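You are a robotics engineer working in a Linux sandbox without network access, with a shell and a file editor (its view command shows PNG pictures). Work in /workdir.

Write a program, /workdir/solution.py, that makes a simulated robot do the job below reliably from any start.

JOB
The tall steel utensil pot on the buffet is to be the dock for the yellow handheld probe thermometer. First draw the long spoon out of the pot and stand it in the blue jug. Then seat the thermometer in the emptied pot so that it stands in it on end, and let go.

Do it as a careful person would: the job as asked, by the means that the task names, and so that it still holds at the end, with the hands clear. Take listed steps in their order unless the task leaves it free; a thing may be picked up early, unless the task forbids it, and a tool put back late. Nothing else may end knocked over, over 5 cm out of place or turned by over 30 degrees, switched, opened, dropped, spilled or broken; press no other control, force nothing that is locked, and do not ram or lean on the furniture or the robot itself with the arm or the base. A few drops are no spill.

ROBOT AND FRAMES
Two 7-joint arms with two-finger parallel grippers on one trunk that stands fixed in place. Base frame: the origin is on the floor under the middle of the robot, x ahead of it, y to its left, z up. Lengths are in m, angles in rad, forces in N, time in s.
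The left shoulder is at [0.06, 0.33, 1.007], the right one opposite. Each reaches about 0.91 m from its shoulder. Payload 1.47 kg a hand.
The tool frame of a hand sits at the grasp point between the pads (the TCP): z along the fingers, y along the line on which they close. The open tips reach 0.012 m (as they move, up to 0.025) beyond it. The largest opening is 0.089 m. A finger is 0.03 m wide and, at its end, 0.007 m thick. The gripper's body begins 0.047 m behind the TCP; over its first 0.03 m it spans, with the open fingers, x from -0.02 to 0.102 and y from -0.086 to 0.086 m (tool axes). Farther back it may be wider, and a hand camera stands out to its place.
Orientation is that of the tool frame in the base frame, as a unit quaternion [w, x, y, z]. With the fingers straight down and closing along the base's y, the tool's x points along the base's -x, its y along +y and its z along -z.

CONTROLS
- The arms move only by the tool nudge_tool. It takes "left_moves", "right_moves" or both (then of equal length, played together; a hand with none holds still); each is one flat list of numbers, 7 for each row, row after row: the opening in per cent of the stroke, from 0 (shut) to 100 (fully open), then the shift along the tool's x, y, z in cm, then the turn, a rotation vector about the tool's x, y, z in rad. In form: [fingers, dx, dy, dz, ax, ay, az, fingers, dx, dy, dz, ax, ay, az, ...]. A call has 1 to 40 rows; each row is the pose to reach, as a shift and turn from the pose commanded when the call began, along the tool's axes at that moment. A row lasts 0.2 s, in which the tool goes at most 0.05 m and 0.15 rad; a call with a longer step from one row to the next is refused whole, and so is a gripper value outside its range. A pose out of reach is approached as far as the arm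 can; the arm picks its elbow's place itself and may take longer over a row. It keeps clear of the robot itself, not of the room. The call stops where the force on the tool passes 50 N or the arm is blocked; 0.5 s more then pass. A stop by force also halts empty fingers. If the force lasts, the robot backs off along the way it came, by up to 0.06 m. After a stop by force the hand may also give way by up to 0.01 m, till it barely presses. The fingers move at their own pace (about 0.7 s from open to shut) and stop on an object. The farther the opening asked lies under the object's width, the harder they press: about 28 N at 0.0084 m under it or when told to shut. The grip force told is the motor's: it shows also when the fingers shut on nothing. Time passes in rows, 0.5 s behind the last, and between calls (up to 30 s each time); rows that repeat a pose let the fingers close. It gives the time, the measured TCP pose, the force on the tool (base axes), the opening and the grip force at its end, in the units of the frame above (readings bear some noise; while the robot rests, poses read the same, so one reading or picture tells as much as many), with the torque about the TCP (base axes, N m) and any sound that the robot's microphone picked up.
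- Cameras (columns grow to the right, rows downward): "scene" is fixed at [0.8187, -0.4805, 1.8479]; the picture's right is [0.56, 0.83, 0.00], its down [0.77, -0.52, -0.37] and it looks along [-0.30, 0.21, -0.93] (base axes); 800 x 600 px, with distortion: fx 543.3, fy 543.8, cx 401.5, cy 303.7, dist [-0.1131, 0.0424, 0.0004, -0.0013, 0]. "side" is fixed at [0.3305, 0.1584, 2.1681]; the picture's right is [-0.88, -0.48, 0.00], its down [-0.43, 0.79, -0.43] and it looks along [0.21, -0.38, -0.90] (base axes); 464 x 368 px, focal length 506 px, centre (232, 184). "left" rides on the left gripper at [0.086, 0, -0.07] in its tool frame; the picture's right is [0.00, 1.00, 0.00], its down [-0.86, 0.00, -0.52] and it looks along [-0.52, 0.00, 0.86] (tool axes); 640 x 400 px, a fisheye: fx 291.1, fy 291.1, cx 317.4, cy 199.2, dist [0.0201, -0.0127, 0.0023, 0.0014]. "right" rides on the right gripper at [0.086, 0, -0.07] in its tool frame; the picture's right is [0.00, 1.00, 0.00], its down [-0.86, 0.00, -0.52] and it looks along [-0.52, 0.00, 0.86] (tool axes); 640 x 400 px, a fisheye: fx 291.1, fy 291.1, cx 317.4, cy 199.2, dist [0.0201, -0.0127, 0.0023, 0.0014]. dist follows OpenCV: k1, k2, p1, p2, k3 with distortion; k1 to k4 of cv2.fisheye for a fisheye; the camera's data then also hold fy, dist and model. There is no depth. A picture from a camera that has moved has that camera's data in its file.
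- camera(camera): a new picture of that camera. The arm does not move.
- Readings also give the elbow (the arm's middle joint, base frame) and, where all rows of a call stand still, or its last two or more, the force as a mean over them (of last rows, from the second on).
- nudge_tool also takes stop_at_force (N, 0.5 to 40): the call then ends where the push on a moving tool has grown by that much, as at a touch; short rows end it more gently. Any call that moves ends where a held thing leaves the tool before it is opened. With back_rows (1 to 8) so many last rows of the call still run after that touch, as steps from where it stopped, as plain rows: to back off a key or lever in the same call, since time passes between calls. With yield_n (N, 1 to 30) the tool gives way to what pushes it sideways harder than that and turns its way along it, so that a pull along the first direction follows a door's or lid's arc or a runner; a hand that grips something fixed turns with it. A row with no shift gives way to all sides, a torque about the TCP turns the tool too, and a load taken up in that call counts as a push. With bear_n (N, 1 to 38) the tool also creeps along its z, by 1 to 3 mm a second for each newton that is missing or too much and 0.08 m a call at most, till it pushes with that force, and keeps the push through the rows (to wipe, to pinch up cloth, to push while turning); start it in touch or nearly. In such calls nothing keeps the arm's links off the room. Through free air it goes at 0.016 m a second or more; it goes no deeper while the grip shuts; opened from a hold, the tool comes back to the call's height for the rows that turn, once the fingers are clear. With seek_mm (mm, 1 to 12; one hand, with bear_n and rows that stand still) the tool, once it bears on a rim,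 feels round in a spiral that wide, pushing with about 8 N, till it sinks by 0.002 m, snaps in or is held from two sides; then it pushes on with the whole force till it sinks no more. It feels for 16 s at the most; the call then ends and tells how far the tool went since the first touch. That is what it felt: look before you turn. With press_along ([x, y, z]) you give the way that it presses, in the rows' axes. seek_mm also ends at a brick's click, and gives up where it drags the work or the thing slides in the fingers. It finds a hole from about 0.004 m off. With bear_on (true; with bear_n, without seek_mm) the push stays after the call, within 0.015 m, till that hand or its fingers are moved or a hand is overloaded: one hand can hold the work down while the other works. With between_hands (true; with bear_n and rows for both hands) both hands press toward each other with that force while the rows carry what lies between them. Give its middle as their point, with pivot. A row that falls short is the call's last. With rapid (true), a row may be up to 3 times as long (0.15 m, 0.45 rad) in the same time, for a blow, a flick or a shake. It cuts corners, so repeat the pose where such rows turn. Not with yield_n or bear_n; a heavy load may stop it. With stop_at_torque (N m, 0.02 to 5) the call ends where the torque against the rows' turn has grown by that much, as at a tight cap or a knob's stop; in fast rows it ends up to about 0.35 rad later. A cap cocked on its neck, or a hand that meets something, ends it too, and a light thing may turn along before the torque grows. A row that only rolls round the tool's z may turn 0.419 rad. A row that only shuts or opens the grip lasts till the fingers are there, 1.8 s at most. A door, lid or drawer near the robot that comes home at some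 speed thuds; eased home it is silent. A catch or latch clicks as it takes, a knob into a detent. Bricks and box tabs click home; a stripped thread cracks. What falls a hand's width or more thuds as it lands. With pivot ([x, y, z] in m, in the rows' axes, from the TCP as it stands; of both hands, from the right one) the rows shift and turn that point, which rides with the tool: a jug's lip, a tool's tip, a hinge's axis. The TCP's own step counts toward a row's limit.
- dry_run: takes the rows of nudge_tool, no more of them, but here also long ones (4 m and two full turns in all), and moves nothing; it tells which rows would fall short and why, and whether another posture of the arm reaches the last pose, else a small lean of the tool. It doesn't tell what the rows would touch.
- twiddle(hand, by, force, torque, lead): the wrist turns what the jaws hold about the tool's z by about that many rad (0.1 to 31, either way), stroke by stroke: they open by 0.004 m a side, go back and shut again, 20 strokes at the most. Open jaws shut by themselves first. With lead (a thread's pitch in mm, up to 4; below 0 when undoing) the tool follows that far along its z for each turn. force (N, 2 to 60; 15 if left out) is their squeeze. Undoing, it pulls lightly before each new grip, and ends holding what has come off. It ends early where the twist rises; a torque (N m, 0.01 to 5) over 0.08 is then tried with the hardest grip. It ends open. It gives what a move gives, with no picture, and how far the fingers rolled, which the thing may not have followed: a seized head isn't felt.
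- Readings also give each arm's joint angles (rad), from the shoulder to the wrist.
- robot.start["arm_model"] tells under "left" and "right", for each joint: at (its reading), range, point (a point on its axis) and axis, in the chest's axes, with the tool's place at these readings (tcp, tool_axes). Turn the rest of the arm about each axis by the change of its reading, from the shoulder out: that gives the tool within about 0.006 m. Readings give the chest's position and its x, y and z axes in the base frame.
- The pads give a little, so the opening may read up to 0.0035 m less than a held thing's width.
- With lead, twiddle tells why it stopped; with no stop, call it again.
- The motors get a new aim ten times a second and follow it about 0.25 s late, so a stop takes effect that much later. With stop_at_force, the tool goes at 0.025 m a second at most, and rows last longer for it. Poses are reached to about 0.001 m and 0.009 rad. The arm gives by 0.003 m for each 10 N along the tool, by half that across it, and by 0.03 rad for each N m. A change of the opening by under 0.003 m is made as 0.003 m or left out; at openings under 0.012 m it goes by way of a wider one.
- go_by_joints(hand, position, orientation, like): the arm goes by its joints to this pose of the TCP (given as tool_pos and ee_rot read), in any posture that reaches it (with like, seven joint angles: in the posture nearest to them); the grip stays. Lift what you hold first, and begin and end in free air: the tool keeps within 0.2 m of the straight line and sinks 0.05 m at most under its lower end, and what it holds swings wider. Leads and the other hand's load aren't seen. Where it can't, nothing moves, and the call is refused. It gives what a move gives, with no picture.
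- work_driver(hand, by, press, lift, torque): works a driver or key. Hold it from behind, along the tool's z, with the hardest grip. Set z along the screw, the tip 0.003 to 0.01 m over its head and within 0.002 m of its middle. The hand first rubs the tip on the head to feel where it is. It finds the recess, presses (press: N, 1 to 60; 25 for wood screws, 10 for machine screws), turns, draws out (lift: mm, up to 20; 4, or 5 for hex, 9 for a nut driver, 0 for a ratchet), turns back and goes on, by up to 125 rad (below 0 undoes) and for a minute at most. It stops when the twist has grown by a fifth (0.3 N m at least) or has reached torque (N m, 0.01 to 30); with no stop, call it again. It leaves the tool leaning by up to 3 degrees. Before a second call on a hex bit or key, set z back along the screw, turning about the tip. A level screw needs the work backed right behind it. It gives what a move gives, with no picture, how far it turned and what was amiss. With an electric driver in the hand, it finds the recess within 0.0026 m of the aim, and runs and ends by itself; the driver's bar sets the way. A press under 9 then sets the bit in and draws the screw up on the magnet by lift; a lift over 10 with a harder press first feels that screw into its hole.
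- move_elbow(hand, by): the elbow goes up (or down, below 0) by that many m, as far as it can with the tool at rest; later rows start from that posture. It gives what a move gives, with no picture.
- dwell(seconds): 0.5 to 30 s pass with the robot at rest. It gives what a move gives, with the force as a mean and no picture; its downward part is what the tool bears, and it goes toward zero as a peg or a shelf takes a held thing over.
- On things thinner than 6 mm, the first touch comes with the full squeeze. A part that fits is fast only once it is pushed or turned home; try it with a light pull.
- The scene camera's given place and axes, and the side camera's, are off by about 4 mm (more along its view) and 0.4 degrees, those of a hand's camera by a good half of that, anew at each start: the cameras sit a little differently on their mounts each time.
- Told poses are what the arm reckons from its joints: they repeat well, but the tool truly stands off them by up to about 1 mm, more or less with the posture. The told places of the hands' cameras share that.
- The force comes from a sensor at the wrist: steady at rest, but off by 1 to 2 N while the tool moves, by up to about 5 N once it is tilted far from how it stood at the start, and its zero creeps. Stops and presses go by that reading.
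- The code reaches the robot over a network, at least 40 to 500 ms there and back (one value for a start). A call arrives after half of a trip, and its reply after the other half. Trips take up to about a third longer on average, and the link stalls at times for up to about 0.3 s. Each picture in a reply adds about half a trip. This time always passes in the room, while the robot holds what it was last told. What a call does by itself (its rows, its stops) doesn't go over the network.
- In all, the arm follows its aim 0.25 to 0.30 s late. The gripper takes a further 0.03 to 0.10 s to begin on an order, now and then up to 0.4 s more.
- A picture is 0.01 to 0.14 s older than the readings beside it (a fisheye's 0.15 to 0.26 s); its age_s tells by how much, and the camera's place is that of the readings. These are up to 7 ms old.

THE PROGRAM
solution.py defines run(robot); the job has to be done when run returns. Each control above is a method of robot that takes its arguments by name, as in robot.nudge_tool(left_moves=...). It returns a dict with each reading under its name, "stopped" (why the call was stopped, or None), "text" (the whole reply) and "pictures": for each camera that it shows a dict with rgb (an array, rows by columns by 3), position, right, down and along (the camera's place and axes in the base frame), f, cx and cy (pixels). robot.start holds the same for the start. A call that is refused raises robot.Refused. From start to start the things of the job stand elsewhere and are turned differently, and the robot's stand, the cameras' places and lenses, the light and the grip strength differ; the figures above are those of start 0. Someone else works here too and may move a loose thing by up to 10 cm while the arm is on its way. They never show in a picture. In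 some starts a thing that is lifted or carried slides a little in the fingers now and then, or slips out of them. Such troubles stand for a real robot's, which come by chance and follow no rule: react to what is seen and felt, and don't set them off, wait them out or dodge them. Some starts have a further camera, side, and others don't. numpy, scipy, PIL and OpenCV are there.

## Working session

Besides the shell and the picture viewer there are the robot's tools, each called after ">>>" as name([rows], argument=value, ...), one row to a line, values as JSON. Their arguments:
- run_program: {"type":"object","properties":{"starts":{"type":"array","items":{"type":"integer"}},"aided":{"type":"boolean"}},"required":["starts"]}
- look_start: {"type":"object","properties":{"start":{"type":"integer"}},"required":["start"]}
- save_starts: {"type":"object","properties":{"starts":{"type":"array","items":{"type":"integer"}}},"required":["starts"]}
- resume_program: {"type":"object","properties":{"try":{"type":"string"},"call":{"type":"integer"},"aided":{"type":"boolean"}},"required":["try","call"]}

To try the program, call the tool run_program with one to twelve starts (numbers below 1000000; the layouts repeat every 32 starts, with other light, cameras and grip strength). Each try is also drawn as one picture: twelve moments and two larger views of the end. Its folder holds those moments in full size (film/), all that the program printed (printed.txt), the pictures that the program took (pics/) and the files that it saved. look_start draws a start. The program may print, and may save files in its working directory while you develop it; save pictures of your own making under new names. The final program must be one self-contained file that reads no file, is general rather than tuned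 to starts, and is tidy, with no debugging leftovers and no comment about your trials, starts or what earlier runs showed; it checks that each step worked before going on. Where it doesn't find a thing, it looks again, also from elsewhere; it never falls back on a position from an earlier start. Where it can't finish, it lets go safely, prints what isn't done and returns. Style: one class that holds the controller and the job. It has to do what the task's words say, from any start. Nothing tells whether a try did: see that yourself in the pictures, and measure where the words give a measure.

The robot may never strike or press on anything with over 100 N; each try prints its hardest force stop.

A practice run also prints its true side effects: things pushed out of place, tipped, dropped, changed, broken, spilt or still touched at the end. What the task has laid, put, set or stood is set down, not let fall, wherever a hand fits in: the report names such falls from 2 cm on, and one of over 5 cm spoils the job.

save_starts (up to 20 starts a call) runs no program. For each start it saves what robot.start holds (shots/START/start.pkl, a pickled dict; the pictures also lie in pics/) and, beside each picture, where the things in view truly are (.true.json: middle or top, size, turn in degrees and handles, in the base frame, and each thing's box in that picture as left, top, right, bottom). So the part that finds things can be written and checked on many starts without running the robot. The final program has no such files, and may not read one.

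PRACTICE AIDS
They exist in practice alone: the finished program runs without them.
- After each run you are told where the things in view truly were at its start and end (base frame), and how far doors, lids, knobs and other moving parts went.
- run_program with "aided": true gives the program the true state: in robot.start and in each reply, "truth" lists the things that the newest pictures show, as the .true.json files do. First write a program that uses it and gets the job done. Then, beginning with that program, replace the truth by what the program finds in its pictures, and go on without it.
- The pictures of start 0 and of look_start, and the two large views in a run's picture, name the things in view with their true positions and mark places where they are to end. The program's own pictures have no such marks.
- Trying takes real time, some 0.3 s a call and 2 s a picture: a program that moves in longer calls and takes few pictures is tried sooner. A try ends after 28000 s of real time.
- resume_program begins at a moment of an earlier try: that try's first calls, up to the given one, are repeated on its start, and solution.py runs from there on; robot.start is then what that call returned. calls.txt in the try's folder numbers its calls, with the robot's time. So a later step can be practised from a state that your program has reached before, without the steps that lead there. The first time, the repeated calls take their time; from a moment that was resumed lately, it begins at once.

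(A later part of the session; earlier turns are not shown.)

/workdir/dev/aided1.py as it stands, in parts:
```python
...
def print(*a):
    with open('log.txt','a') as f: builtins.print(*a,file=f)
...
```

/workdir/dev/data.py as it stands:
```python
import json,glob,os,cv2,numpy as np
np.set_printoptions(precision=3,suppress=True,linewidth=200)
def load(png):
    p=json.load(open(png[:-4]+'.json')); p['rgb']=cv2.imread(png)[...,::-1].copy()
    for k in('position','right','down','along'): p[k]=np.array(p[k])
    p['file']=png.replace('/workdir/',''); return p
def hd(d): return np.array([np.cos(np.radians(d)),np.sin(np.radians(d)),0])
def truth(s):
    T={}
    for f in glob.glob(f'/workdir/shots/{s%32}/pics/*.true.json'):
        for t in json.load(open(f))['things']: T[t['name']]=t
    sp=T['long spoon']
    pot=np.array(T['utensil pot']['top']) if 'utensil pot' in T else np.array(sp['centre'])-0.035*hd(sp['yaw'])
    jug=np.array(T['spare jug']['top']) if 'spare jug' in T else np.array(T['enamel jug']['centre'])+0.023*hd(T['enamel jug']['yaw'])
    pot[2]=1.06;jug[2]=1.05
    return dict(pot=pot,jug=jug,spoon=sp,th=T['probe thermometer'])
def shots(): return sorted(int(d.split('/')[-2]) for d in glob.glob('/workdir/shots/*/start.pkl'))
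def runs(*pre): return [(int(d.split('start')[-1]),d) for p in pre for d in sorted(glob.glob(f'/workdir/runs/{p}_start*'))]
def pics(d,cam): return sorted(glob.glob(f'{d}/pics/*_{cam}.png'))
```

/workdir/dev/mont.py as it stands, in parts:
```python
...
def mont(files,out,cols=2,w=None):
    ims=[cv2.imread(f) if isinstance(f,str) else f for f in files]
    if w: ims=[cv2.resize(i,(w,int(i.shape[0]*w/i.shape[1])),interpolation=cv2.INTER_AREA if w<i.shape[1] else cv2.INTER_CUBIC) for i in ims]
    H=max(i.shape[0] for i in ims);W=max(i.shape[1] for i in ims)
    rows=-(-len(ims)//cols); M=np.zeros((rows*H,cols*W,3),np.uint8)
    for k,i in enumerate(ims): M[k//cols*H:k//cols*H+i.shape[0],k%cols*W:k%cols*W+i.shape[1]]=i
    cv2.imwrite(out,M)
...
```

View /workdir/dev/ends_041.png

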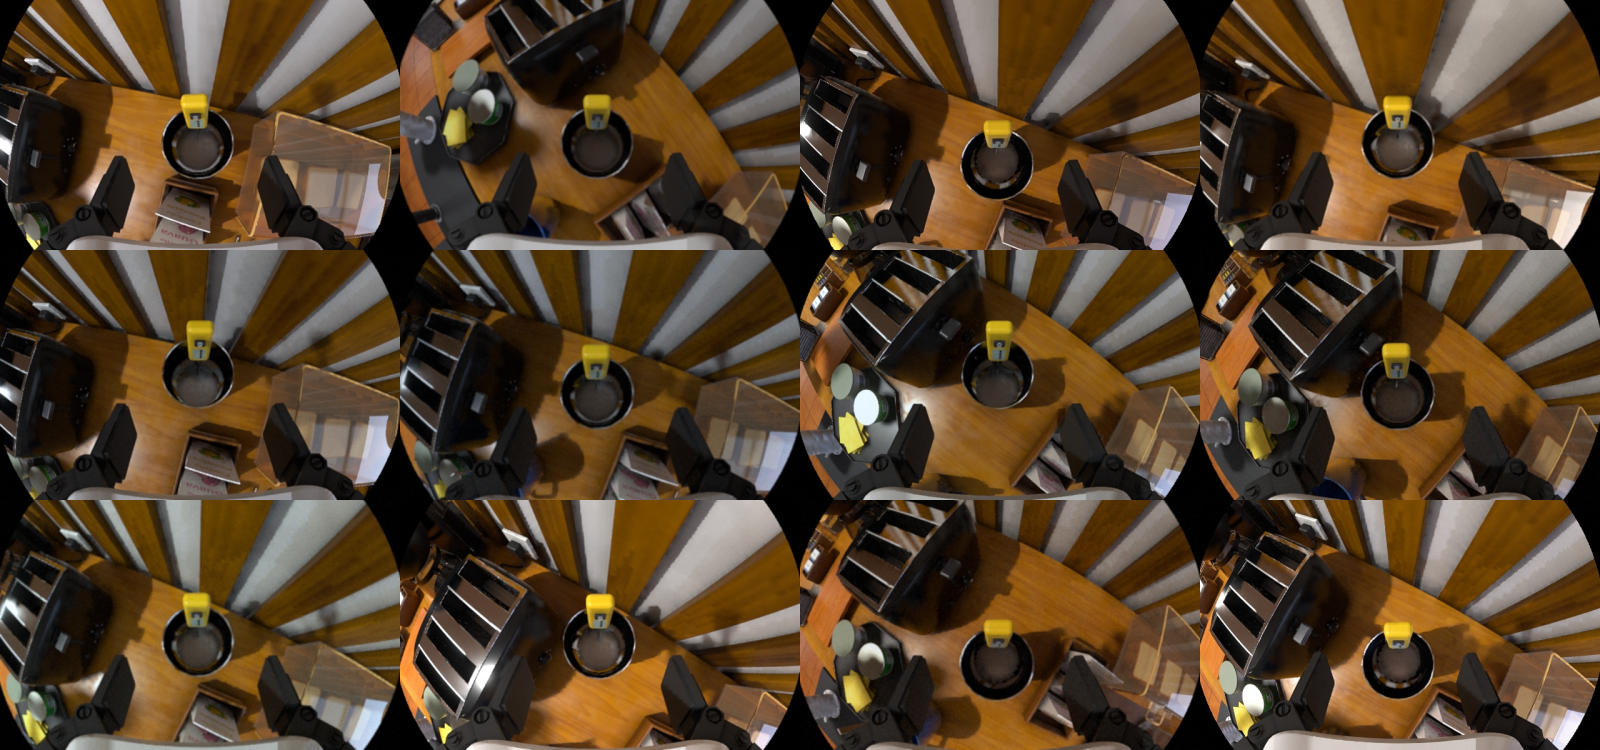

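```bash
cd /workdir/dev && python3 - <<'EOF'
from data import *; from mont import mont
fs=[]
for s,n in ((145,127),(145,160),(147,150),(148,152),(148,183),(151,126)):
    P=[f for f in pics('/workdir/runs/041_start%d'%s,'right') if int(f.split('/')[-1].split('_')[0])<n]
    P=P[-10:-2]; print(s,[f.split('/')[-1][:3] for f in P],[round(load(f)['position'][2],3) for f in P]); fs+=P[1:-1]
mont(fs,'a.png',6,300)
EOF
sed -n 90,103p ../runs/041_start145/calls.txt | tr '\n' ';'; echo; sed -n 90,104p ../runs/041_start151/calls.txt | tr '\n' ';'
```

```text
145 ['080', '084', '087', '092', '097', '101', '104', '109'] [np.float64(1.311), np.float64(1.314), np.float64(1.311), np.float64(1.407), np.float64(1.332), np.float64(1.332), np.float64(1.333), np.float64(1.106)]
145 ['104', '109', '113', '126', '131', '134', '138', '142'] [np.float64(1.333), np.float64(1.106), np.float64(1.006), np.float64(1.407), np.float64(1.332), np.float64(1.332), np.float64(1.332), np.float64(1.106)]
147 ['102', '107', '111', '118', '123', '126', '130', '134'] [np.float64(1.332), np.float64(1.106), np.float64(1.006), np.float64(1.406), np.float64(1.332), np.float64(1.332), np.float64(1.331), np.float64(1.107)]
148 ['103', '108', '112', '119', '124', '128', '131', '136'] [np.float64(1.332), np.float64(1.106), np.float64(1.006), np.float64(1.406), np.float64(1.332), np.float64(1.332), np.float64(1.332), np.float64(1.106)]
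148 ['131', '136', '139', '151', '156', '159', '163', '167'] [np.float64(1.332), np.float64(1.106), np.float64(1.006), np.float64(1.406), np.float64(1.332), np.float64(1.332), np.float64(1.332), np.float64(1.106)]
151 ['078', '081', '085', '090', '095', '099', '102', '107'] [np.float64(1.311), np.float64(1.314), np.float64(1.311), np.float64(1.406), np.float64(1.331), np.float64(1.332), np.float64(1.332), np.float64(1.106)]
90 137.0 s camera;91 142.0 s nudge_tool;92 143.3 s dwell;93 143.6 s camera;94 146.2 s nudge_tool;95 147.9 s nudge_tool;96 149.1 s nudge_tool;97 151.8 s nudge_tool;98 152.7 s nudge_tool;99 154.3 s nudge_tool;100 156.6 s nudge_tool;101 158.2 s nudge_tool;102 161.3 s go_by_joints;103 162.6 s dwell;
90 109.5 s camera;91 114.2 s nudge_tool;92 115.3 s dwell;93 115.4 s camera;94 117.6 s nudge_tool;95 119.1 s nudge_tool;96 120.3 s nudge_tool;97 121.9 s nudge_tool;98 123.3 s nudge_tool;99 124.7 s nudge_tool;100 125.7 s nudge_tool;101 128.1 s nudge_tool;102 129.5 s nudge_tool;103 132.2 s go_by_joints;104 133.3 s dwell;
```

View /workdir/dev/a.png

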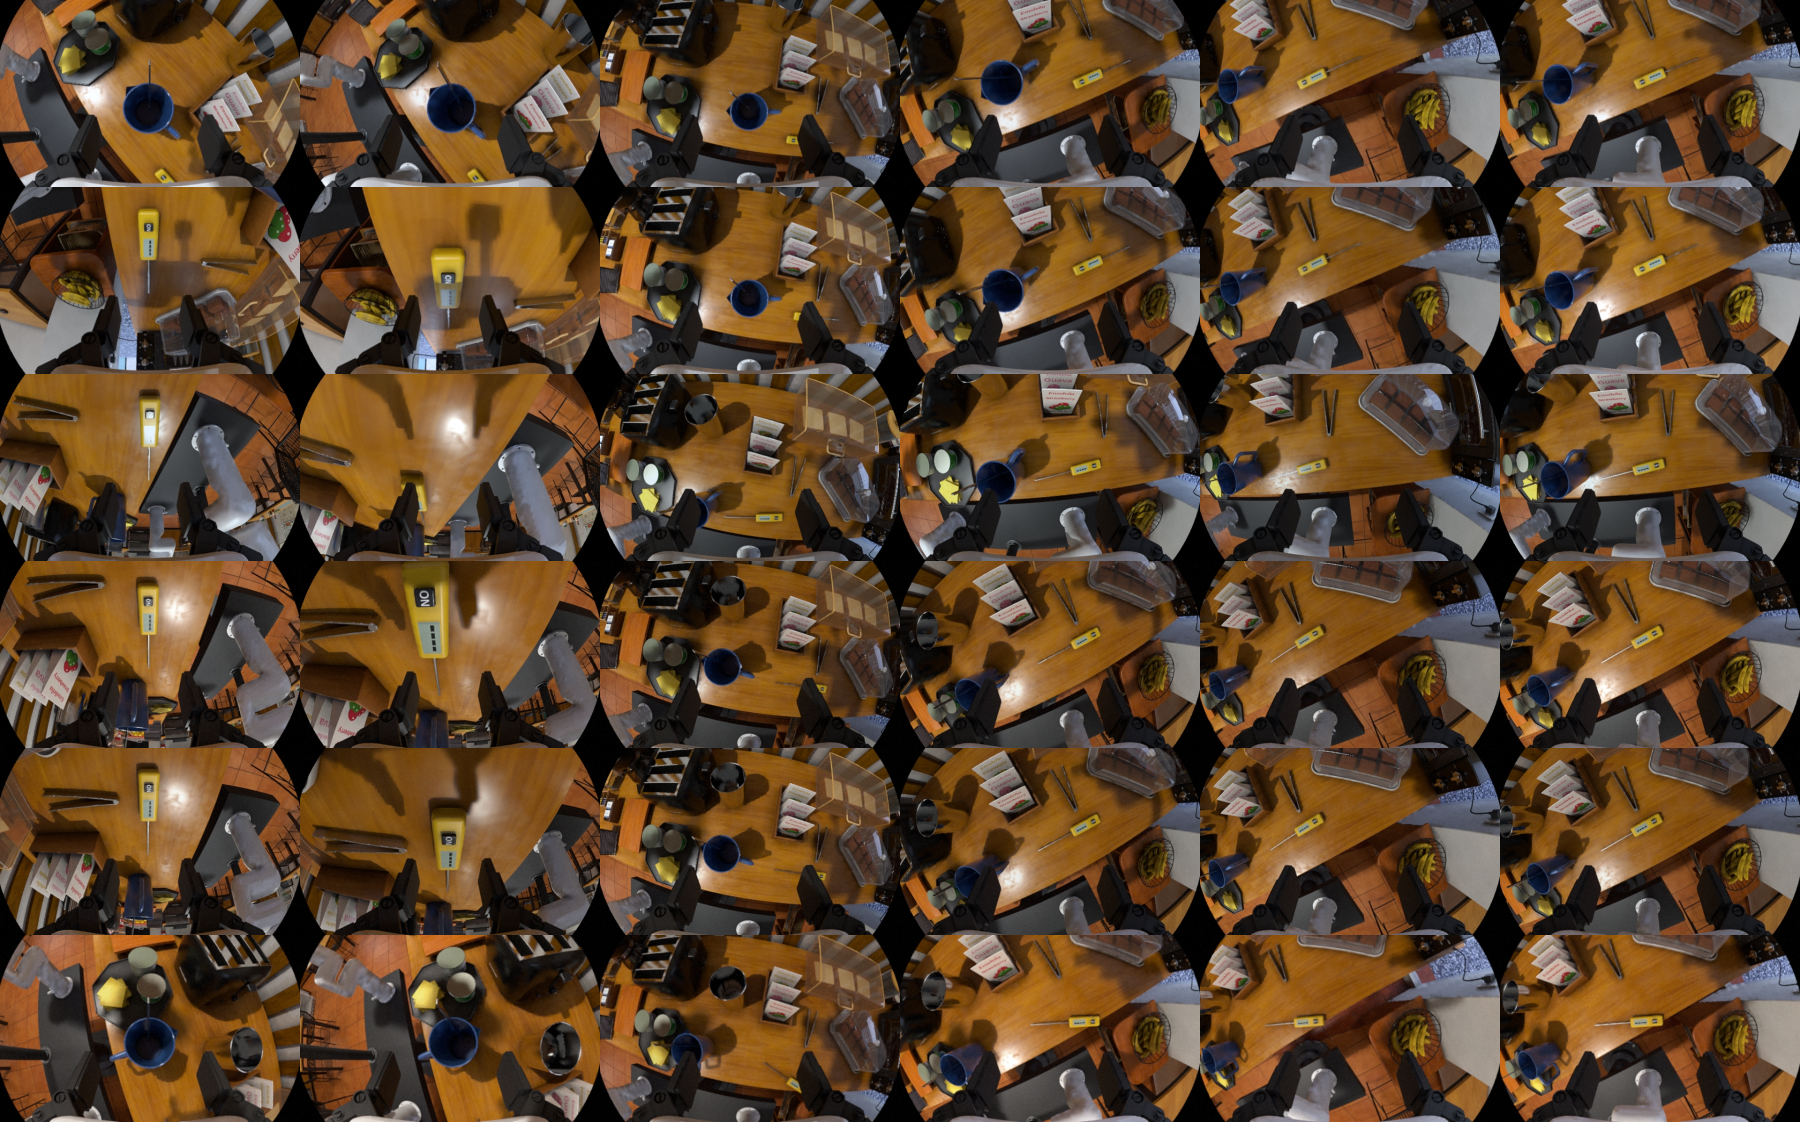

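>>> run_program(starts=[153,154,155,156,157,158,159,160,163,166,168,170])

```text
start 153: the program ran to its end; ended at 233 s after 149 calls; force stops 0; side effects: none; picture: runs/042_start153/film.png
truly, at the start (base frame, m): long spoon middle [0.596, -0.161, 1.02], turned -61.0 degrees; spare jug top [0.389, -0.2, 0.905], turned -42.0 degrees; probe thermometer middle [0.37, -0.43, 0.909], turned -90.0 degrees; utensil pot top [0.579, -0.131, 0.904], turned -81.0 degrees; margarine tub lid middle [0.468, 0.119, 0.961], turned -66.0 degrees; cheese slice middle [0.349, 0.139, 0.927], turned 66.0 degrees; cheese slice middle [0.351, 0.137, 0.918], turned -12.0 degrees; cheese slice middle [0.349, 0.159, 0.924], turned 40.0 degrees; cheese slice middle [0.361, 0.15, 0.921], turned 14.0 degrees; cheese slice middle [0.353, 0.137, 0.909], turned -90.0 degrees; cheese slice middle [0.347, 0.157, 0.915], turned -38.0 degrees; enamel jug middle [0.372, -0.185, 0.975], turned -42.0 degrees; cheese slice middle [0.36, 0.154, 0.912], turned -64.0 degrees; margarine tub middle [0.468, 0.119, 0.933], turned -66.0 degrees; cake cover middle [0.536, -0.674, 0.984], turned -132.0 degrees; cream cheese tub lid middle [0.468, 0.214, 0.981], turned -75.0 degrees
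truly, at the end (base frame, m): long spoon middle [0.401, -0.165, 1.021], turned 11.0 degrees; spare jug top [0.389, -0.2, 0.905], turned -42.0 degrees; probe thermometer middle [0.599, -0.105, 1.014], turned -123.0 degrees; utensil pot top [0.58, -0.131, 0.904], turned -80.0 degrees; thermometer button middle [0.596, -0.11, 1.099], slid to -0.0 (shut 0.0, open 0.003); enamel jug middle [0.372, -0.185, 0.975], turned -42.0 degrees; cream cheese tub lid middle [0.468, 0.214, 0.981], turned -75.0 degrees; jam pouch middle [0.591, -0.288, 0.977], turned -96.0 degrees; utensil pot middle [0.58, -0.131, 0.98], turned -80.0 degrees; cheese slice middle [0.349, 0.159, 0.924], turned 40.0 degrees; cheese slice middle [0.349, 0.139, 0.927], turned 66.0 degrees; cheese slice middle [0.361, 0.15, 0.921], turned 14.0 degrees; margarine tub lid middle [0.468, 0.119, 0.961], turned -66.0 degrees; jam pouch middle [0.643, -0.288, 0.977], turned -96.0 degrees; cheese slice middle [0.347, 0.157, 0.915], turned -38.0 degrees; cheese slice middle [0.351, 0.137, 0.918], turned -12.0 degrees
truly, parts that move: thermometer button slides from 0 (shut) to 3 (open) mm: -0 at the start, -0 to -0 on the way, -0 at the end; bread tongs arm turns from 0 (shut) to 14 (open) degrees: -0 at the start, -0 to -0 on the way, -0 at the end; toaster lever slides from 0 (shut) to 76 (open) mm: -0 at the start, -0 to -0 on the way, -0 at the end; toaster browning dial turns from 0 (shut) to 250 (open) degrees: 100 at the start, 100 to 100 on the way, 100 at the end; toaster cancel button slides from 0 (shut) to 2 (open) mm: -0 at the start, -0 to -0 on the way, -0 at the end; bread box lid turns from 0 (shut) to 88 (open) degrees: -0 at the start, -0 to -0 on the way, -0 at the end

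start 154: the program ran to its end; ended at 198 s after 129 calls; force stops 0; side effects: none; picture: runs/042_start154/film.png
truly, at the start (base frame, m): long spoon middle [0.882, -0.243, 1.02], turned -29.0 degrees; spare jug top [0.411, -0.008, 0.905], turned 61.0 degrees; probe thermometer middle [0.394, -0.267, 0.909], turned -17.0 degrees; utensil pot top [0.852, -0.226, 0.904], turned -49.0 degrees; enamel jug middle [0.4, -0.028, 0.975], turned 61.0 degrees; thermometer button middle [0.313, -0.243, 0.921], slid to -0.0 (shut 0.0, open 0.003); margarine tub lid middle [0.468, 0.169, 0.961], turned -66.0 degrees; cheese slice middle [0.349, 0.189, 0.927], turned 66.0 degrees; margarine tub middle [0.468, 0.169, 0.933], turned -66.0 degrees; cream cheese tub lid middle [0.468, 0.264, 0.981], turned -75.0 degrees; cheese slice middle [0.351, 0.187, 0.918], turned -12.0 degrees; cheese slice middle [0.361, 0.2, 0.921], turned 14.0 degrees; cheese slice middle [0.349, 0.209, 0.924], turned 40.0 degrees; cheese slice middle [0.353, 0.187, 0.909], turned -90.0 degrees; cheese slice middle [0.36, 0.204, 0.912], turned -64.0 degrees; cheese slice middle [0.347, 0.207, 0.915], turned -38.0 degrees
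truly, at the end (base frame, m): long spoon middle [0.427, 0.024, 1.02], turned 73.0 degrees; spare jug top [0.411, -0.008, 0.905], turned 61.0 degrees; probe thermometer middle [0.88, -0.215, 1.014], turned -159.0 degrees; utensil pot top [0.852, -0.226, 0.904], turned -49.0 degrees; cream cheese tub lid middle [0.468, 0.264, 0.981], turned -75.0 degrees; jam pouch middle [0.591, -0.239, 0.977], turned -96.0 degrees; cheese slice middle [0.349, 0.189, 0.927], turned 66.0 degrees; cheese slice middle [0.349, 0.209, 0.924], turned 40.0 degrees; margarine tub lid middle [0.468, 0.169, 0.961], turned -66.0 degrees; cheese slice middle [0.361, 0.2, 0.921], turned 14.0 degrees; cheese slice middle [0.351, 0.187, 0.918], turned -12.0 degrees; cheese slice middle [0.347, 0.207, 0.915], turned -38.0 degrees; cheese slice middle [0.36, 0.204, 0.912], turned -64.0 degrees; jam pouch middle [0.643, -0.239, 0.977], turned -96.0 degrees; cheese slice middle [0.353, 0.187, 0.909], turned -90.0 degrees; cream cheese tub middle [0.468, 0.264, 0.943], turned -75.0 degrees
truly, parts that move: thermometer button slides from 0 (shut) to 3 (open) mm: -0 at the start, -0 to -0 on the way, -0 at the end; bread box lid turns from 0 (shut) to 88 (open) degrees: -0 at the start, -0 to -0 on the way, -0 at the end; bread tongs arm turns from 0 (shut) to 14 (open) degrees: -0 at the start, -0 to -0 on the way, -0 at the end; toaster cancel button slides from 0 (shut) to 2 (open) mm: -0 at the start, -0 to -0 on the way, -0 at the end

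start 155: the program ran to its end; ended at 208 s after 144 calls; force stops 0; side effects: none; picture: runs/042_start155/film.png
truly, at the start (base frame, m): long spoon middle [0.678, -0.129, 1.02], turned 145.0 degrees; spare jug top [0.339, -0.179, 0.905], turned -98.0 degrees; probe thermometer middle [0.322, -0.464, 0.909], turned -45.0 degrees; utensil pot top [0.707, -0.149, 0.904], turned 125.0 degrees; margarine tub lid middle [0.418, 0.069, 0.961], turned -66.0 degrees; margarine tub middle [0.418, 0.069, 0.933], turned -66.0 degrees; enamel jug middle [0.342, -0.157, 0.975], turned -98.0 degrees; cream cheese tub lid middle [0.418, 0.164, 0.981], turned -75.0 degrees; cheese slice middle [0.299, 0.089, 0.927], turned 66.0 degrees; cheese slice middle [0.311, 0.1, 0.921], turned 14.0 degrees; cheese slice middle [0.301, 0.087, 0.918], turned -12.0 degrees; cheese slice middle [0.299, 0.109, 0.924], turned 40.0 degrees; cheese platter middle [0.358, 0.104, 0.908], turned -90.0 degrees; cheese slice middle [0.303, 0.087, 0.909], turned -90.0 degrees; cheese slice middle [0.31, 0.104, 0.912], turned -64.0 degrees; cream cheese tub middle [0.418, 0.164, 0.943], turned -75.0 degrees
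truly, at the end (base frame, m): long spoon middle [0.343, -0.144, 1.021], turned -97.0 degrees; spare jug top [0.339, -0.179, 0.905], turned -98.0 degrees; probe thermometer middle [0.735, -0.132, 1.013], turned -142.0 degrees; utensil pot top [0.708, -0.148, 0.904], turned 123.0 degrees; cream cheese tub lid middle [0.418, 0.164, 0.981], turned -75.0 degrees; jam pouch middle [0.541, -0.339, 0.977], turned -96.0 degrees; enamel jug middle [0.342, -0.157, 0.975], turned -98.0 degrees; thermometer button middle [0.732, -0.132, 1.099], slid to -0.0 (shut 0.0, open 0.003); jam pouch middle [0.593, -0.339, 0.977], turned -96.0 degrees; cream cheese tub middle [0.418, 0.164, 0.943], turned -75.0 degrees; margarine tub lid middle [0.418, 0.069, 0.961], turned -66.0 degrees; cheese slice middle [0.299, 0.109, 0.924], turned 40.0 degrees; cheese slice middle [0.299, 0.089, 0.927], turned 66.0 degrees; cheese slice middle [0.311, 0.1, 0.921], turned 14.0 degrees; cheese slice middle [0.297, 0.107, 0.915], turned -38.0 degrees; jam pouch middle [0.645, -0.339, 0.977], turned -96.0 degrees
truly, parts that move: thermometer button slides from 0 (shut) to 3 (open) mm: -0 at the start, -0 to -0 on the way, -0 at the end; bread tongs arm turns from 0 (shut) to 14 (open) degrees: -0 at the start, -0 to -0 on the way, -0 at the end; toaster lever slides from 0 (shut) to 76 (open) mm: -0 at the start, -0 to -0 on the way, -0 at the end; toaster browning dial turns from 0 (shut) to 250 (open) degrees: 100 at the start, 100 to 100 on the way, 100 at the end; toaster cancel button slides from 0 (shut) to 2 (open) mm: -0 at the start, -0 to -0 on the way, -0 at the end; bread box lid turns from 0 (shut) to 88 (open) degrees: -0 at the start, -0 to -0 on the way, -0 at the end

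start 156: the program ran to its end; ended at 189 s after 129 calls; force stops 0; side effects: none; picture: runs/042_start156/film.png
truly, at the start (base frame, m): long spoon middle [0.819, -0.026, 1.02], turned -151.0 degrees; spare jug top [0.446, -0.148, 0.905], turned -52.0 degrees; probe thermometer middle [0.396, -0.269, 0.909], turned 9.0 degrees; utensil pot top [0.85, -0.009, 0.904], turned -171.0 degrees; margarine tub lid middle [0.468, 0.169, 0.961], turned -66.0 degrees; enamel jug middle [0.432, -0.13, 0.975], turned -52.0 degrees; cheese slice middle [0.349, 0.189, 0.927], turned 66.0 degrees; margarine tub middle [0.468, 0.169, 0.933], turned -66.0 degrees; cheese slice middle [0.351, 0.187, 0.918], turned -12.0 degrees; cream cheese tub lid middle [0.468, 0.264, 0.981], turned -75.0 degrees; cheese slice middle [0.361, 0.2, 0.921], turned 14.0 degrees; cheese slice middle [0.349, 0.209, 0.924], turned 40.0 degrees; cheese slice middle [0.353, 0.187, 0.909], turned -90.0 degrees; cheese slice middle [0.36, 0.204, 0.912], turned -64.0 degrees; cheese slice middle [0.347, 0.207, 0.915], turned -38.0 degrees; cheese platter middle [0.408, 0.204, 0.908], turned -90.0 degrees
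truly, at the end (base frame, m): long spoon middle [0.464, -0.117, 1.021], turned -117.0 degrees; spare jug top [0.446, -0.148, 0.905], turned -52.0 degrees; probe thermometer middle [0.855, -0.006, 1.002], turned -154.0 degrees; utensil pot top [0.85, -0.009, 0.904], turned -171.0 degrees; enamel jug middle [0.432, -0.13, 0.975], turned -52.0 degrees; cream cheese tub lid middle [0.468, 0.264, 0.981], turned -75.0 degrees; jam pouch middle [0.591, -0.239, 0.977], turned -96.0 degrees; cheese slice middle [0.349, 0.189, 0.927], turned 66.0 degrees; cheese slice middle [0.349, 0.209, 0.924], turned 40.0 degrees; margarine tub lid middle [0.468, 0.169, 0.961], turned -66.0 degrees; cheese slice middle [0.361, 0.2, 0.921], turned 14.0 degrees; cheese slice middle [0.351, 0.187, 0.918], turned -12.0 degrees; cheese slice middle [0.347, 0.207, 0.915], turned -38.0 degrees; cheese slice middle [0.36, 0.204, 0.912], turned -64.0 degrees; jam pouch middle [0.643, -0.239, 0.977], turned -96.0 degrees; cheese slice middle [0.353, 0.187, 0.909], turned -90.0 degrees
truly, parts that move: thermometer button slides from 0 (shut) to 3 (open) mm: -0 at the start, -0 to -0 on the way, -0 at the end; toaster lever slides from 0 (shut) to 76 (open) mm: -0 at the start, -0 to -0 on the way, -0 at the end; toaster cancel button slides from 0 (shut) to 2 (open) mm: -0 at the start, -0 to -0 on the way, -0 at the end; toaster browning dial turns from 0 (shut) to 250 (open) degrees: 100 at the start, 100 to 100 on the way, 100 at the end; bread tongs arm turns from 0 (shut) to 14 (open) degrees: -0 at the start, -0 to -0 on the way, -0 at the end

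start 157: the program ran to its end; ended at 164 s after 129 calls; force stops 0; side effects: none; picture: runs/042_start157/film.png
truly, at the start (base frame, m): long spoon middle [0.596, -0.22, 1.02], turned -100.0 degrees; spare jug top [0.391, -0.185, 0.905], turned 142.0 degrees; probe thermometer middle [0.39, -0.448, 0.909], turned -118.0 degrees; utensil pot top [0.602, -0.185, 0.904], turned -120.0 degrees; margarine tub lid middle [0.468, 0.069, 0.961], turned -66.0 degrees; cheese slice middle [0.349, 0.089, 0.927], turned 66.0 degrees; cheese slice middle [0.351, 0.087, 0.918], turned -12.0 degrees; thermometer button middle [0.43, -0.373, 0.921], slid to -0.0 (shut 0.0, open 0.003); enamel jug middle [0.409, -0.199, 0.975], turned 142.0 degrees; cheese slice middle [0.349, 0.109, 0.924], turned 40.0 degrees; cheese slice middle [0.361, 0.1, 0.921], turned 14.0 degrees; cheese slice middle [0.353, 0.087, 0.909], turned -90.0 degrees; cheese slice middle [0.347, 0.107, 0.915], turned -38.0 degrees; cream cheese tub lid middle [0.468, 0.164, 0.981], turned -75.0 degrees; cheese slice middle [0.36, 0.104, 0.912], turned -64.0 degrees; margarine tub middle [0.468, 0.069, 0.933], turned -66.0 degrees
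truly, at the end (base frame, m): long spoon middle [0.402, -0.151, 1.021], turned -108.0 degrees; spare jug top [0.39, -0.184, 0.905], turned 141.0 degrees; probe thermometer middle [0.629, -0.17, 1.014], turned -150.0 degrees; utensil pot top [0.602, -0.185, 0.904], turned -120.0 degrees; thermometer button middle [0.625, -0.172, 1.099], slid to -0.0 (shut 0.0, open 0.003); enamel jug middle [0.408, -0.198, 0.975], turned 141.0 degrees; cream cheese tub lid middle [0.468, 0.164, 0.981], turned -75.0 degrees; utensil pot middle [0.602, -0.185, 0.98], turned -120.0 degrees; jam pouch middle [0.591, -0.339, 0.977], turned -96.0 degrees; cheese slice middle [0.349, 0.109, 0.924], turned 40.0 degrees; cheese slice middle [0.349, 0.089, 0.927], turned 66.0 degrees; jam pouch middle [0.643, -0.339, 0.977], turned -96.0 degrees; cheese slice middle [0.361, 0.1, 0.921], turned 14.0 degrees; cheese slice middle [0.347, 0.107, 0.915], turned -38.0 degrees; cream cheese tub middle [0.468, 0.164, 0.943], turned -75.0 degrees; cheese slice middle [0.351, 0.087, 0.918], turned -12.0 degrees
truly, parts that move: thermometer button slides from 0 (shut) to 3 (open) mm: -0 at the start, -0 to -0 on the way, -0 at the end; bread tongs arm turns from 0 (shut) to 14 (open) degrees: -0 at the start, -0 to -0 on the way, -0 at the end; toaster cancel button slides from 0 (shut) to 2 (open) mm: -0 at the start, -0 to -0 on the way, -0 at the end; toaster lever slides from 0 (shut) to 76 (open) mm: -0 at the start, -0 to -0 on the way, -0 at the end; toaster browning dial turns from 0 (shut) to 250 (open) degrees: 100 at the start, 100 to 100 on the way, 100 at the end

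start 158: the program ran to its end; ended at 280 s after 183 calls; force stops 0; side effects: none; picture: runs/042_start158/film.png
truly, at the start (base frame, m): long spoon middle [0.76, -0.18, 1.02], turned -19.0 degrees; spare jug top [0.487, -0.096, 0.905], turned 3.0 degrees; probe thermometer middle [0.395, -0.426, 0.909], turned 171.0 degrees; utensil pot top [0.727, -0.168, 0.904], turned -39.0 degrees; cheese slice middle [0.349, 0.089, 0.927], turned 66.0 degrees; cheese slice middle [0.349, 0.109, 0.924], turned 40.0 degrees; cheese slice middle [0.351, 0.087, 0.918], turned -12.0 degrees; cheese slice middle [0.361, 0.1, 0.921], turned 14.0 degrees; margarine tub lid middle [0.468, 0.069, 0.961], turned -66.0 degrees; cheese slice middle [0.347, 0.107, 0.915], turned -38.0 degrees; cheese slice middle [0.353, 0.087, 0.909], turned -90.0 degrees; cheese slice middle [0.36, 0.104, 0.912], turned -64.0 degrees; cream cheese tub lid middle [0.468, 0.164, 0.981], turned -75.0 degrees; cheese platter middle [0.408, 0.104, 0.908], turned -90.0 degrees; margarine tub middle [0.468, 0.069, 0.933], turned -66.0 degrees; thermometer button middle [0.479, -0.439, 0.921], slid to -0.0 (shut 0.0, open 0.003)
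truly, at the end (base frame, m): long spoon middle [0.504, -0.064, 1.021], turned 57.0 degrees; spare jug top [0.487, -0.096, 0.905], turned 3.0 degrees; probe thermometer middle [0.755, -0.154, 1.014], turned -152.0 degrees; utensil pot top [0.727, -0.168, 0.904], turned -39.0 degrees; cream cheese tub lid middle [0.468, 0.164, 0.981], turned -75.0 degrees; enamel jug middle [0.464, -0.097, 0.975], turned 3.0 degrees; thermometer button middle [0.75, -0.156, 1.099], slid to -0.0 (shut 0.0, open 0.003); jam pouch middle [0.591, -0.339, 0.977], turned -96.0 degrees; cheese slice middle [0.349, 0.109, 0.924], turned 40.0 degrees; cheese slice middle [0.349, 0.089, 0.927], turned 66.0 degrees; jam pouch middle [0.643, -0.339, 0.977], turned -96.0 degrees; cheese slice middle [0.361, 0.1, 0.921], turned 14.0 degrees; cheese slice middle [0.347, 0.107, 0.915], turned -38.0 degrees; cream cheese tub middle [0.468, 0.164, 0.943], turned -75.0 degrees; cheese slice middle [0.351, 0.087, 0.918], turned -12.0 degrees; margarine tub lid middle [0.468, 0.069, 0.961], turned -66.0 degrees
truly, parts that move: thermometer button slides from 0 (shut) to 3 (open) mm: -0 at the start, -0 to -0 on the way, -0 at the end; bread tongs arm turns from 0 (shut) to 14 (open) degrees: -0 at the start, -0 to -0 on the way, -0 at the end; toaster lever slides from 0 (shut) to 76 (open) mm: -0 at the start, -0 to -0 on the way, -0 at the end; toaster cancel button slides from 0 (shut) to 2 (open) mm: -0 at the start, -0 to -0 on the way, -0 at the end; toaster browning dial turns from 0 (shut) to 250 (open) degrees: 100 at the start, 100 to 100 on the way, 100 at the end; bread box lid turns from 0 (shut) to 88 (open) degrees: -0 at the start, -0 to -0 on the way, -0 at the end

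start 159: the program ran to its end; ended at 256 s after 182 calls; force stops 0; side effects: none; picture: runs/042_start159/film.png
truly, at the start (base frame, m): long spoon middle [0.655, -0.103, 1.02], turned 175.0 degrees; spare jug top [0.456, -0.152, 0.905], turned -54.0 degrees; probe thermometer middle [0.331, -0.438, 0.909], turned -90.0 degrees; utensil pot top [0.69, -0.106, 0.904], turned 155.0 degrees; enamel jug middle [0.443, -0.134, 0.975], turned -54.0 degrees; margarine tub lid middle [0.468, 0.119, 0.961], turned -66.0 degrees; thermometer button middle [0.331, -0.353, 0.921], slid to -0.0 (shut 0.0, open 0.003); cream cheese tub lid middle [0.468, 0.214, 0.981], turned -75.0 degrees; cheese slice middle [0.349, 0.139, 0.927], turned 66.0 degrees; margarine tub middle [0.468, 0.119, 0.933], turned -66.0 degrees; cheese slice middle [0.361, 0.15, 0.921], turned 14.0 degrees; cheese slice middle [0.351, 0.137, 0.918], turned -12.0 degrees; cheese slice middle [0.349, 0.159, 0.924], turned 40.0 degrees; cheese slice middle [0.353, 0.137, 0.909], turned -90.0 degrees; cheese slice middle [0.347, 0.157, 0.915], turned -38.0 degrees; cheese slice middle [0.36, 0.154, 0.912], turned -64.0 degrees
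truly, at the end (base frame, m): long spoon middle [0.471, -0.12, 1.02], turned -119.0 degrees; spare jug top [0.456, -0.152, 0.905], turned -54.0 degrees; probe thermometer middle [0.715, -0.086, 1.014], turned -142.0 degrees; utensil pot top [0.69, -0.106, 0.904], turned 155.0 degrees; enamel jug middle [0.443, -0.134, 0.975], turned -54.0 degrees; cream cheese tub lid middle [0.468, 0.214, 0.981], turned -75.0 degrees; thermometer button middle [0.71, -0.09, 1.099], slid to -0.0 (shut 0.0, open 0.003); jam pouch middle [0.591, -0.289, 0.977], turned -96.0 degrees; cheese slice middle [0.349, 0.159, 0.924], turned 40.0 degrees; cheese slice middle [0.349, 0.139, 0.927], turned 66.0 degrees; cheese slice middle [0.361, 0.15, 0.921], turned 14.0 degrees; margarine tub lid middle [0.468, 0.119, 0.961], turned -66.0 degrees; jam pouch middle [0.643, -0.289, 0.977], turned -96.0 degrees; cheese slice middle [0.347, 0.157, 0.915], turned -38.0 degrees; cheese slice middle [0.351, 0.137, 0.918], turned -12.0 degrees; cheese slice middle [0.36, 0.154, 0.912], turned -64.0 degrees
truly, parts that move: thermometer button slides from 0 (shut) to 3 (open) mm: -0 at the start, -0 to -0 on the way, -0 at the end; toaster lever slides from 0 (shut) to 76 (open) mm: -0 at the start, -0 to -0 on the way, -0 at the end; toaster cancel button slides from 0 (shut) to 2 (open) mm: -0 at the start, -0 to -0 on the way, -0 at the end; toaster browning dial turns from 0 (shut) to 250 (open) degrees: 100 at the start, 100 to 100 on the way, 100 at the end; bread tongs arm turns from 0 (shut) to 14 (open) degrees: -0 at the start, -0 to -0 on the way, -0 at the end; toaster oven temperature dial turns from 0 (shut) to 270 (open) degrees: 0 at the start, 0 to 0 on the way, 0 at the end; bread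 box lid turns from 0 (shut) to 88 (open) degrees: -0 at the start, -0 to -0 on the way, -0 at the end

start 160: the program ran to its end; ended at 230 s after 144 calls; force stops 0; side effects: none; picture: runs/042_start160/film.png
truly, at the start (base frame, m): long spoon middle [0.845, -0.313, 1.02], turned 61.0 degrees; spare jug top [0.592, -0.151, 0.905], turned 174.0 degrees; probe thermometer middle [0.417, -0.415, 0.909], turned 140.0 degrees; utensil pot top [0.828, -0.343, 0.904], turned 41.0 degrees; cheese slice middle [0.349, 0.039, 0.927], turned 66.0 degrees; cheese slice middle [0.349, 0.059, 0.924], turned 40.0 degrees; margarine tub lid middle [0.468, 0.019, 0.961], turned -66.0 degrees; cream cheese tub lid middle [0.468, 0.114, 0.981], turned -75.0 degrees; cheese slice middle [0.361, 0.05, 0.921], turned 14.0 degrees; cheese slice middle [0.351, 0.037, 0.918], turned -12.0 degrees; cheese slice middle [0.347, 0.057, 0.915], turned -38.0 degrees; cheese slice middle [0.353, 0.037, 0.909], turned -90.0 degrees; cheese slice middle [0.36, 0.054, 0.912], turned -64.0 degrees; margarine tub middle [0.468, 0.019, 0.933], turned -66.0 degrees; cheese platter middle [0.408, 0.054, 0.908], turned -90.0 degrees; cream cheese tub middle [0.468, 0.114, 0.943], turned -75.0 degrees
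truly, at the end (base frame, m): long spoon middle [0.62, -0.133, 1.02], turned 32.0 degrees; spare jug top [0.592, -0.151, 0.905], turned 174.0 degrees; probe thermometer middle [0.859, -0.335, 1.014], turned -165.0 degrees; utensil pot top [0.828, -0.343, 0.904], turned 41.0 degrees; cream cheese tub lid middle [0.468, 0.114, 0.981], turned -75.0 degrees; enamel jug middle [0.615, -0.153, 0.975], turned 174.0 degrees; jam pouch middle [0.591, -0.389, 0.977], turned -96.0 degrees; napkin wad middle [0.384, 0.456, 0.983], turned -90.0 degrees; cheese slice middle [0.349, 0.059, 0.924], turned 40.0 degrees; jam pouch middle [0.643, -0.389, 0.977], turned -96.0 degrees; cream cheese tub middle [0.468, 0.114, 0.943], turned -75.0 degrees; napkin wad middle [0.384, 0.473, 0.98], turned -90.0 degrees; cheese slice middle [0.349, 0.039, 0.927], turned 66.0 degrees; cheese slice middle [0.361, 0.05, 0.921], turned 14.0 degrees; cheese slice middle [0.347, 0.057, 0.915], turned -38.0 degrees; cheese slice middle [0.36, 0.054, 0.912], turned -64.0 degrees
truly, parts that move: thermometer button slides from 0 (shut) to 3 (open) mm: -0 at the start, -0 to -0 on the way, -0 at the end; bread tongs arm turns from 0 (shut) to 14 (open) degrees: -0 at the start, -0 to -0 on the way, -0 at the end; bread box lid turns from 0 (shut) to 88 (open) degrees: -0 at the start, -0 to -0 on the way, -0 at the end; toaster browning dial turns from 0 (shut) to 250 (open) degrees: 100 at the start, 100 to 100 on the way, 100 at the end; toaster cancel button slides from 0 (shut) to 2 (open) mm: -0 at the start, -0 to -0 on the way, -0 at the end; toaster lever slides from 0 (shut) to 76 (open) mm: -0 at the start, -0 to -0 on the way, -0 at the end

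start 163: the program ran to its end; ended at 207 s after 129 calls; force stops 0; side effects: none; picture: runs/042_start163/film.png
truly, at the start (base frame, m): long spoon middle [0.62, -0.175, 1.02], turned -134.0 degrees; spare jug top [0.395, -0.062, 0.905], turned 6.0 degrees; probe thermometer middle [0.428, -0.326, 0.909], turned -40.0 degrees; utensil pot top [0.644, -0.15, 0.904], turned -154.0 degrees; thermometer button middle [0.363, -0.272, 0.921], slid to -0.0 (shut 0.0, open 0.003); enamel jug middle [0.372, -0.064, 0.975], turned 6.0 degrees; margarine tub lid middle [0.468, 0.119, 0.961], turned -66.0 degrees; cheese slice middle [0.349, 0.139, 0.927], turned 66.0 degrees; cheese slice middle [0.351, 0.137, 0.918], turned -12.0 degrees; cheese slice middle [0.349, 0.159, 0.924], turned 40.0 degrees; cheese slice middle [0.361, 0.15, 0.921], turned 14.0 degrees; cheese slice middle [0.353, 0.137, 0.909], turned -90.0 degrees; cheese slice middle [0.347, 0.157, 0.915], turned -38.0 degrees; cream cheese tub lid middle [0.468, 0.214, 0.981], turned -75.0 degrees; cheese slice middle [0.36, 0.154, 0.912], turned -64.0 degrees; margarine tub middle [0.468, 0.119, 0.933], turned -66.0 degrees
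truly, at the end (base frame, m): long spoon middle [0.406, -0.028, 1.021], turned -104.0 degrees; spare jug top [0.395, -0.062, 0.905], turned 6.0 degrees; probe thermometer middle [0.671, -0.134, 1.014], turned -139.0 degrees; utensil pot top [0.644, -0.15, 0.904], turned -154.0 degrees; thermometer button middle [0.666, -0.136, 1.099], slid to -0.0 (shut 0.0, open 0.003); cream cheese tub lid middle [0.468, 0.214, 0.981], turned -75.0 degrees; jam pouch middle [0.591, -0.289, 0.977], turned -96.0 degrees; cheese slice middle [0.349, 0.159, 0.924], turned 40.0 degrees; cheese slice middle [0.349, 0.139, 0.927], turned 66.0 degrees; cheese slice middle [0.361, 0.15, 0.921], turned 14.0 degrees; margarine tub lid middle [0.468, 0.119, 0.961], turned -66.0 degrees; jam pouch middle [0.643, -0.289, 0.977], turned -96.0 degrees; cheese slice middle [0.347, 0.157, 0.915], turned -38.0 degrees; cheese slice middle [0.351, 0.137, 0.918], turned -12.0 degrees; enamel jug middle [0.372, -0.064, 0.975], turned 6.0 degrees; cheese slice middle [0.36, 0.154, 0.912], turned -64.0 degrees
truly, parts that move: thermometer button slides from 0 (shut) to 3 (open) mm: -0 at the start, -0 to -0 on the way, -0 at the end; toaster cancel button slides from 0 (shut) to 2 (open) mm: -0 at the start, -0 to -0 on the way, -0 at the end; toaster lever slides from 0 (shut) to 76 (open) mm: -0 at the start, -0 to -0 on the way, -0 at the end; toaster browning dial turns from 0 (shut) to 250 (open) degrees: 100 at the start, 100 to 100 on the way, 100 at the end; bread tongs arm turns from 0 (shut) to 14 (open) degrees: -0 at the start, -0 to -0 on the way, -0 at the end; bread box lid turns from 0 (shut) to 88 (open) degrees: -0 at the start, -0 to -0 on the way, -0 at the end

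start 166: the program ran to its end; ended at 250 s after 168 calls; force stops 0; side effects: none; picture: runs/042_start166/film.png
truly, at the start (base frame, m): long spoon middle [0.822, -0.315, 1.02], turned 117.0 degrees; spare jug top [0.403, -0.34, 0.905], turned -159.0 degrees; probe thermometer middle [0.328, -0.552, 0.909], turned -84.0 degrees; utensil pot top [0.838, -0.346, 0.904], turned 97.0 degrees; enamel jug middle [0.425, -0.332, 0.975], turned -159.0 degrees; margarine tub lid middle [0.468, 0.069, 0.961], turned -66.0 degrees; cheese slice middle [0.349, 0.089, 0.927], turned 66.0 degrees; thermometer button middle [0.319, -0.467, 0.921], slid to -0.0 (shut 0.0, open 0.003); cheese slice middle [0.351, 0.087, 0.918], turned -12.0 degrees; cheese slice middle [0.349, 0.109, 0.924], turned 40.0 degrees; cheese slice middle [0.361, 0.1, 0.921], turned 14.0 degrees; cheese slice middle [0.353, 0.087, 0.909], turned -90.0 degrees; cheese slice middle [0.347, 0.107, 0.915], turned -38.0 degrees; cream cheese tub lid middle [0.468, 0.164, 0.981], turned -75.0 degrees; cheese slice middle [0.36, 0.104, 0.912], turned -64.0 degrees; margarine tub middle [0.468, 0.069, 0.933], turned -66.0 degrees
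truly, at the end (base frame, m): long spoon middle [0.425, -0.313, 1.02], turned -132.0 degrees; spare jug top [0.403, -0.34, 0.905], turned -159.0 degrees; probe thermometer middle [0.866, -0.329, 1.014], turned -150.0 degrees; utensil pot top [0.838, -0.344, 0.904], turned 98.0 degrees; enamel jug middle [0.425, -0.332, 0.975], turned -159.0 degrees; cream cheese tub lid middle [0.468, 0.164, 0.981], turned -75.0 degrees; jam pouch middle [0.591, -0.339, 0.977], turned -96.0 degrees; cheese slice middle [0.349, 0.109, 0.924], turned 40.0 degrees; cheese slice middle [0.349, 0.089, 0.927], turned 66.0 degrees; jam pouch middle [0.643, -0.339, 0.977], turned -96.0 degrees; cheese slice middle [0.361, 0.1, 0.921], turned 14.0 degrees; cheese slice middle [0.347, 0.107, 0.915], turned -38.0 degrees; cream cheese tub middle [0.468, 0.164, 0.943], turned -75.0 degrees; cheese slice middle [0.351, 0.087, 0.918], turned -12.0 degrees; margarine tub lid middle [0.468, 0.069, 0.961], turned -66.0 degrees; cheese slice middle [0.36, 0.104, 0.912], turned -64.0 degrees
truly, parts that move: thermometer button slides from 0 (shut) to 3 (open) mm: -0 at the start, -0 to -0 on the way, -0 at the end; bread box lid turns from 0 (shut) to 88 (open) degrees: -0 at the start, -0 to -0 on the way, -0 at the end; bread tongs arm turns from 0 (shut) to 14 (open) degrees: -0 at the start, -0 to -0 on the way, -0 at the end; toaster browning dial turns from 0 (shut) to 250 (open) degrees: 100 at the start, 100 to 100 on the way, 100 at the end; toaster cancel button slides from 0 (shut) to 2 (open) mm: -0 at the start, -0 to -0 on the way, -0 at the end; toaster oven temperature dial turns from 0 (shut) to 270 (open) degrees: 0 at the start, 0 to 0 on the way, 0 at the end; toaster oven timer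 dial turns from 0 (shut) to 270 (open) degrees: -0 at the start, -0 to -0 on the way, -0 at the end

start 168: the program ran to its end; ended at 388 s after 263 calls; force stops 0; side effects: none; picture: runs/042_start168/film.png
truly, at the start (base frame, m): long spoon middle [0.658, -0.138, 1.02], turned 136.0 degrees; spare jug top [0.46, -0.113, 0.905], turned 124.0 degrees; probe thermometer middle [0.351, -0.41, 0.909], turned 161.0 degrees; utensil pot top [0.683, -0.162, 0.904], turned 116.0 degrees; thermometer button middle [0.432, -0.437, 0.921], slid to -0.0 (shut 0.0, open 0.003); margarine tub lid middle [0.418, 0.069, 0.961], turned -66.0 degrees; cream cheese tub lid middle [0.418, 0.164, 0.981], turned -75.0 degrees; jam pouch middle [0.541, -0.338, 0.977], turned -96.0 degrees; margarine tub middle [0.418, 0.069, 0.933], turned -66.0 degrees; enamel jug middle [0.473, -0.132, 0.975], turned 124.0 degrees; cheese slice middle [0.299, 0.089, 0.927], turned 66.0 degrees; cream cheese tub middle [0.418, 0.164, 0.943], turned -75.0 degrees; cheese slice middle [0.311, 0.1, 0.921], turned 14.0 degrees; bread tongs middle [0.506, -0.492, 0.907], turned -5.0 degrees; bread tongs arm middle [0.511, -0.473, 0.907], turned to -0.0 degrees (shut 0.0, open 14.0); cheese slice middle [0.299, 0.109, 0.924], turned 40.0 degrees
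truly, at the end (base frame, m): long spoon middle [0.476, -0.08, 1.021], turned -117.0 degrees; spare jug top [0.46, -0.113, 0.905], turned 124.0 degrees; probe thermometer middle [0.712, -0.146, 1.014], turned -156.0 degrees; utensil pot top [0.683, -0.161, 0.904], turned 117.0 degrees; thermometer button middle [0.708, -0.149, 1.099], slid to -0.0 (shut 0.0, open 0.003); cream cheese tub lid middle [0.418, 0.164, 0.981], turned -75.0 degrees; enamel jug middle [0.473, -0.132, 0.975], turned 124.0 degrees; jam pouch middle [0.541, -0.338, 0.977], turned -96.0 degrees; jam pouch middle [0.593, -0.338, 0.977], turned -96.0 degrees; cream cheese tub middle [0.418, 0.164, 0.943], turned -75.0 degrees; margarine tub lid middle [0.418, 0.069, 0.961], turned -66.0 degrees; cheese slice middle [0.299, 0.109, 0.924], turned 40.0 degrees; cheese slice middle [0.299, 0.089, 0.927], turned 66.0 degrees; cheese slice middle [0.311, 0.1, 0.921], turned 14.0 degrees; jam pouch middle [0.645, -0.338, 0.977], turned -96.0 degrees; cheese slice middle [0.297, 0.107, 0.915], turned -38.0 degrees
truly, parts that move: thermometer button slides from 0 (shut) to 3 (open) mm: -0 at the start, -0 to -0 on the way, -0 at the end; bread tongs arm turns from 0 (shut) to 14 (open) degrees: -0 at the start, -0 to -0 on the way, -0 at the end; toaster lever slides from 0 (shut) to 76 (open) mm: -0 at the start, -0 to -0 on the way, -0 at the end; toaster cancel button slides from 0 (shut) to 2 (open) mm: -0 at the start, -0 to -0 on the way, -0 at the end; toaster browning dial turns from 0 (shut) to 250 (open) degrees: 100 at the start, 100 to 100 on the way, 100 at the end; bread box lid turns from 0 (shut) to 88 (open) degrees: -0 at the start, -0 to -0 on the way, -0 at the end

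start 170: the program ran to its end; ended at 233 s after 144 calls; force stops 0; side effects: none; picture: runs/042_start170/film.png
truly, at the start (base frame, m): long spoon middle [0.668, -0.107, 1.02], turned -174.0 degrees; spare jug top [0.453, -0.207, 0.905], turned 12.0 degrees; probe thermometer middle [0.387, -0.416, 0.909], turned -173.0 degrees; utensil pot top [0.703, -0.103, 0.904], turned 166.0 degrees; cheese slice middle [0.349, 0.089, 0.927], turned 66.0 degrees; margarine tub lid middle [0.468, 0.069, 0.961], turned -66.0 degrees; enamel jug middle [0.431, -0.211, 0.975], turned 12.0 degrees; cheese slice middle [0.351, 0.087, 0.918], turned -12.0 degrees; cheese slice middle [0.349, 0.109, 0.924], turned 40.0 degrees; cheese slice middle [0.361, 0.1, 0.921], turned 14.0 degrees; cheese slice middle [0.353, 0.087, 0.909], turned -90.0 degrees; cheese slice middle [0.347, 0.107, 0.915], turned -38.0 degrees; cheese slice middle [0.36, 0.104, 0.912], turned -64.0 degrees; thermometer button middle [0.472, -0.405, 0.921], slid to -0.0 (shut 0.0, open 0.003); cream cheese tub lid middle [0.468, 0.164, 0.981], turned -75.0 degrees; margarine tub middle [0.468, 0.069, 0.933], turned -66.0 degrees
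truly, at the end (base frame, m): long spoon middle [0.471, -0.176, 1.021], turned -121.0 degrees; spare jug top [0.453, -0.207, 0.905], turned 12.0 degrees; probe thermometer middle [0.723, -0.079, 1.014], turned -128.0 degrees; utensil pot top [0.703, -0.103, 0.904], turned 166.0 degrees; enamel jug middle [0.431, -0.211, 0.975], turned 12.0 degrees; cream cheese tub lid middle [0.468, 0.164, 0.981], turned -75.0 degrees; thermometer button middle [0.72, -0.083, 1.099], slid to -0.0 (shut 0.0, open 0.003); jam pouch middle [0.591, -0.339, 0.977], turned -96.0 degrees; cheese slice middle [0.349, 0.109, 0.924], turned 40.0 degrees; cheese slice middle [0.349, 0.089, 0.927], turned 66.0 degrees; jam pouch middle [0.643, -0.339, 0.977], turned -96.0 degrees; cheese slice middle [0.361, 0.1, 0.921], turned 14.0 degrees; cheese slice middle [0.347, 0.107, 0.915], turned -38.0 degrees; cream cheese tub middle [0.468, 0.164, 0.943], turned -75.0 degrees; cheese slice middle [0.351, 0.087, 0.918], turned -12.0 degrees; margarine tub lid middle [0.468, 0.069, 0.961], turned -66.0 degrees
truly, parts that move: thermometer button slides from 0 (shut) to 3 (open) mm: -0 at the start, -0 to -0 on the way, -0 at the end; bread tongs arm turns from 0 (shut) to 14 (open) degrees: -0 at the start, -0 to -0 on the way, -0 at the end; toaster lever slides from 0 (shut) to 76 (open) mm: -0 at the start, -0 to -0 on the way, -0 at the end; toaster cancel button slides from 0 (shut) to 2 (open) mm: -0 at the start, -0 to -0 on the way, -0 at the end; toaster browning dial turns from 0 (shut) to 250 (open) degrees: 100 at the start, 100 to 100 on the way, 100 at the end
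```

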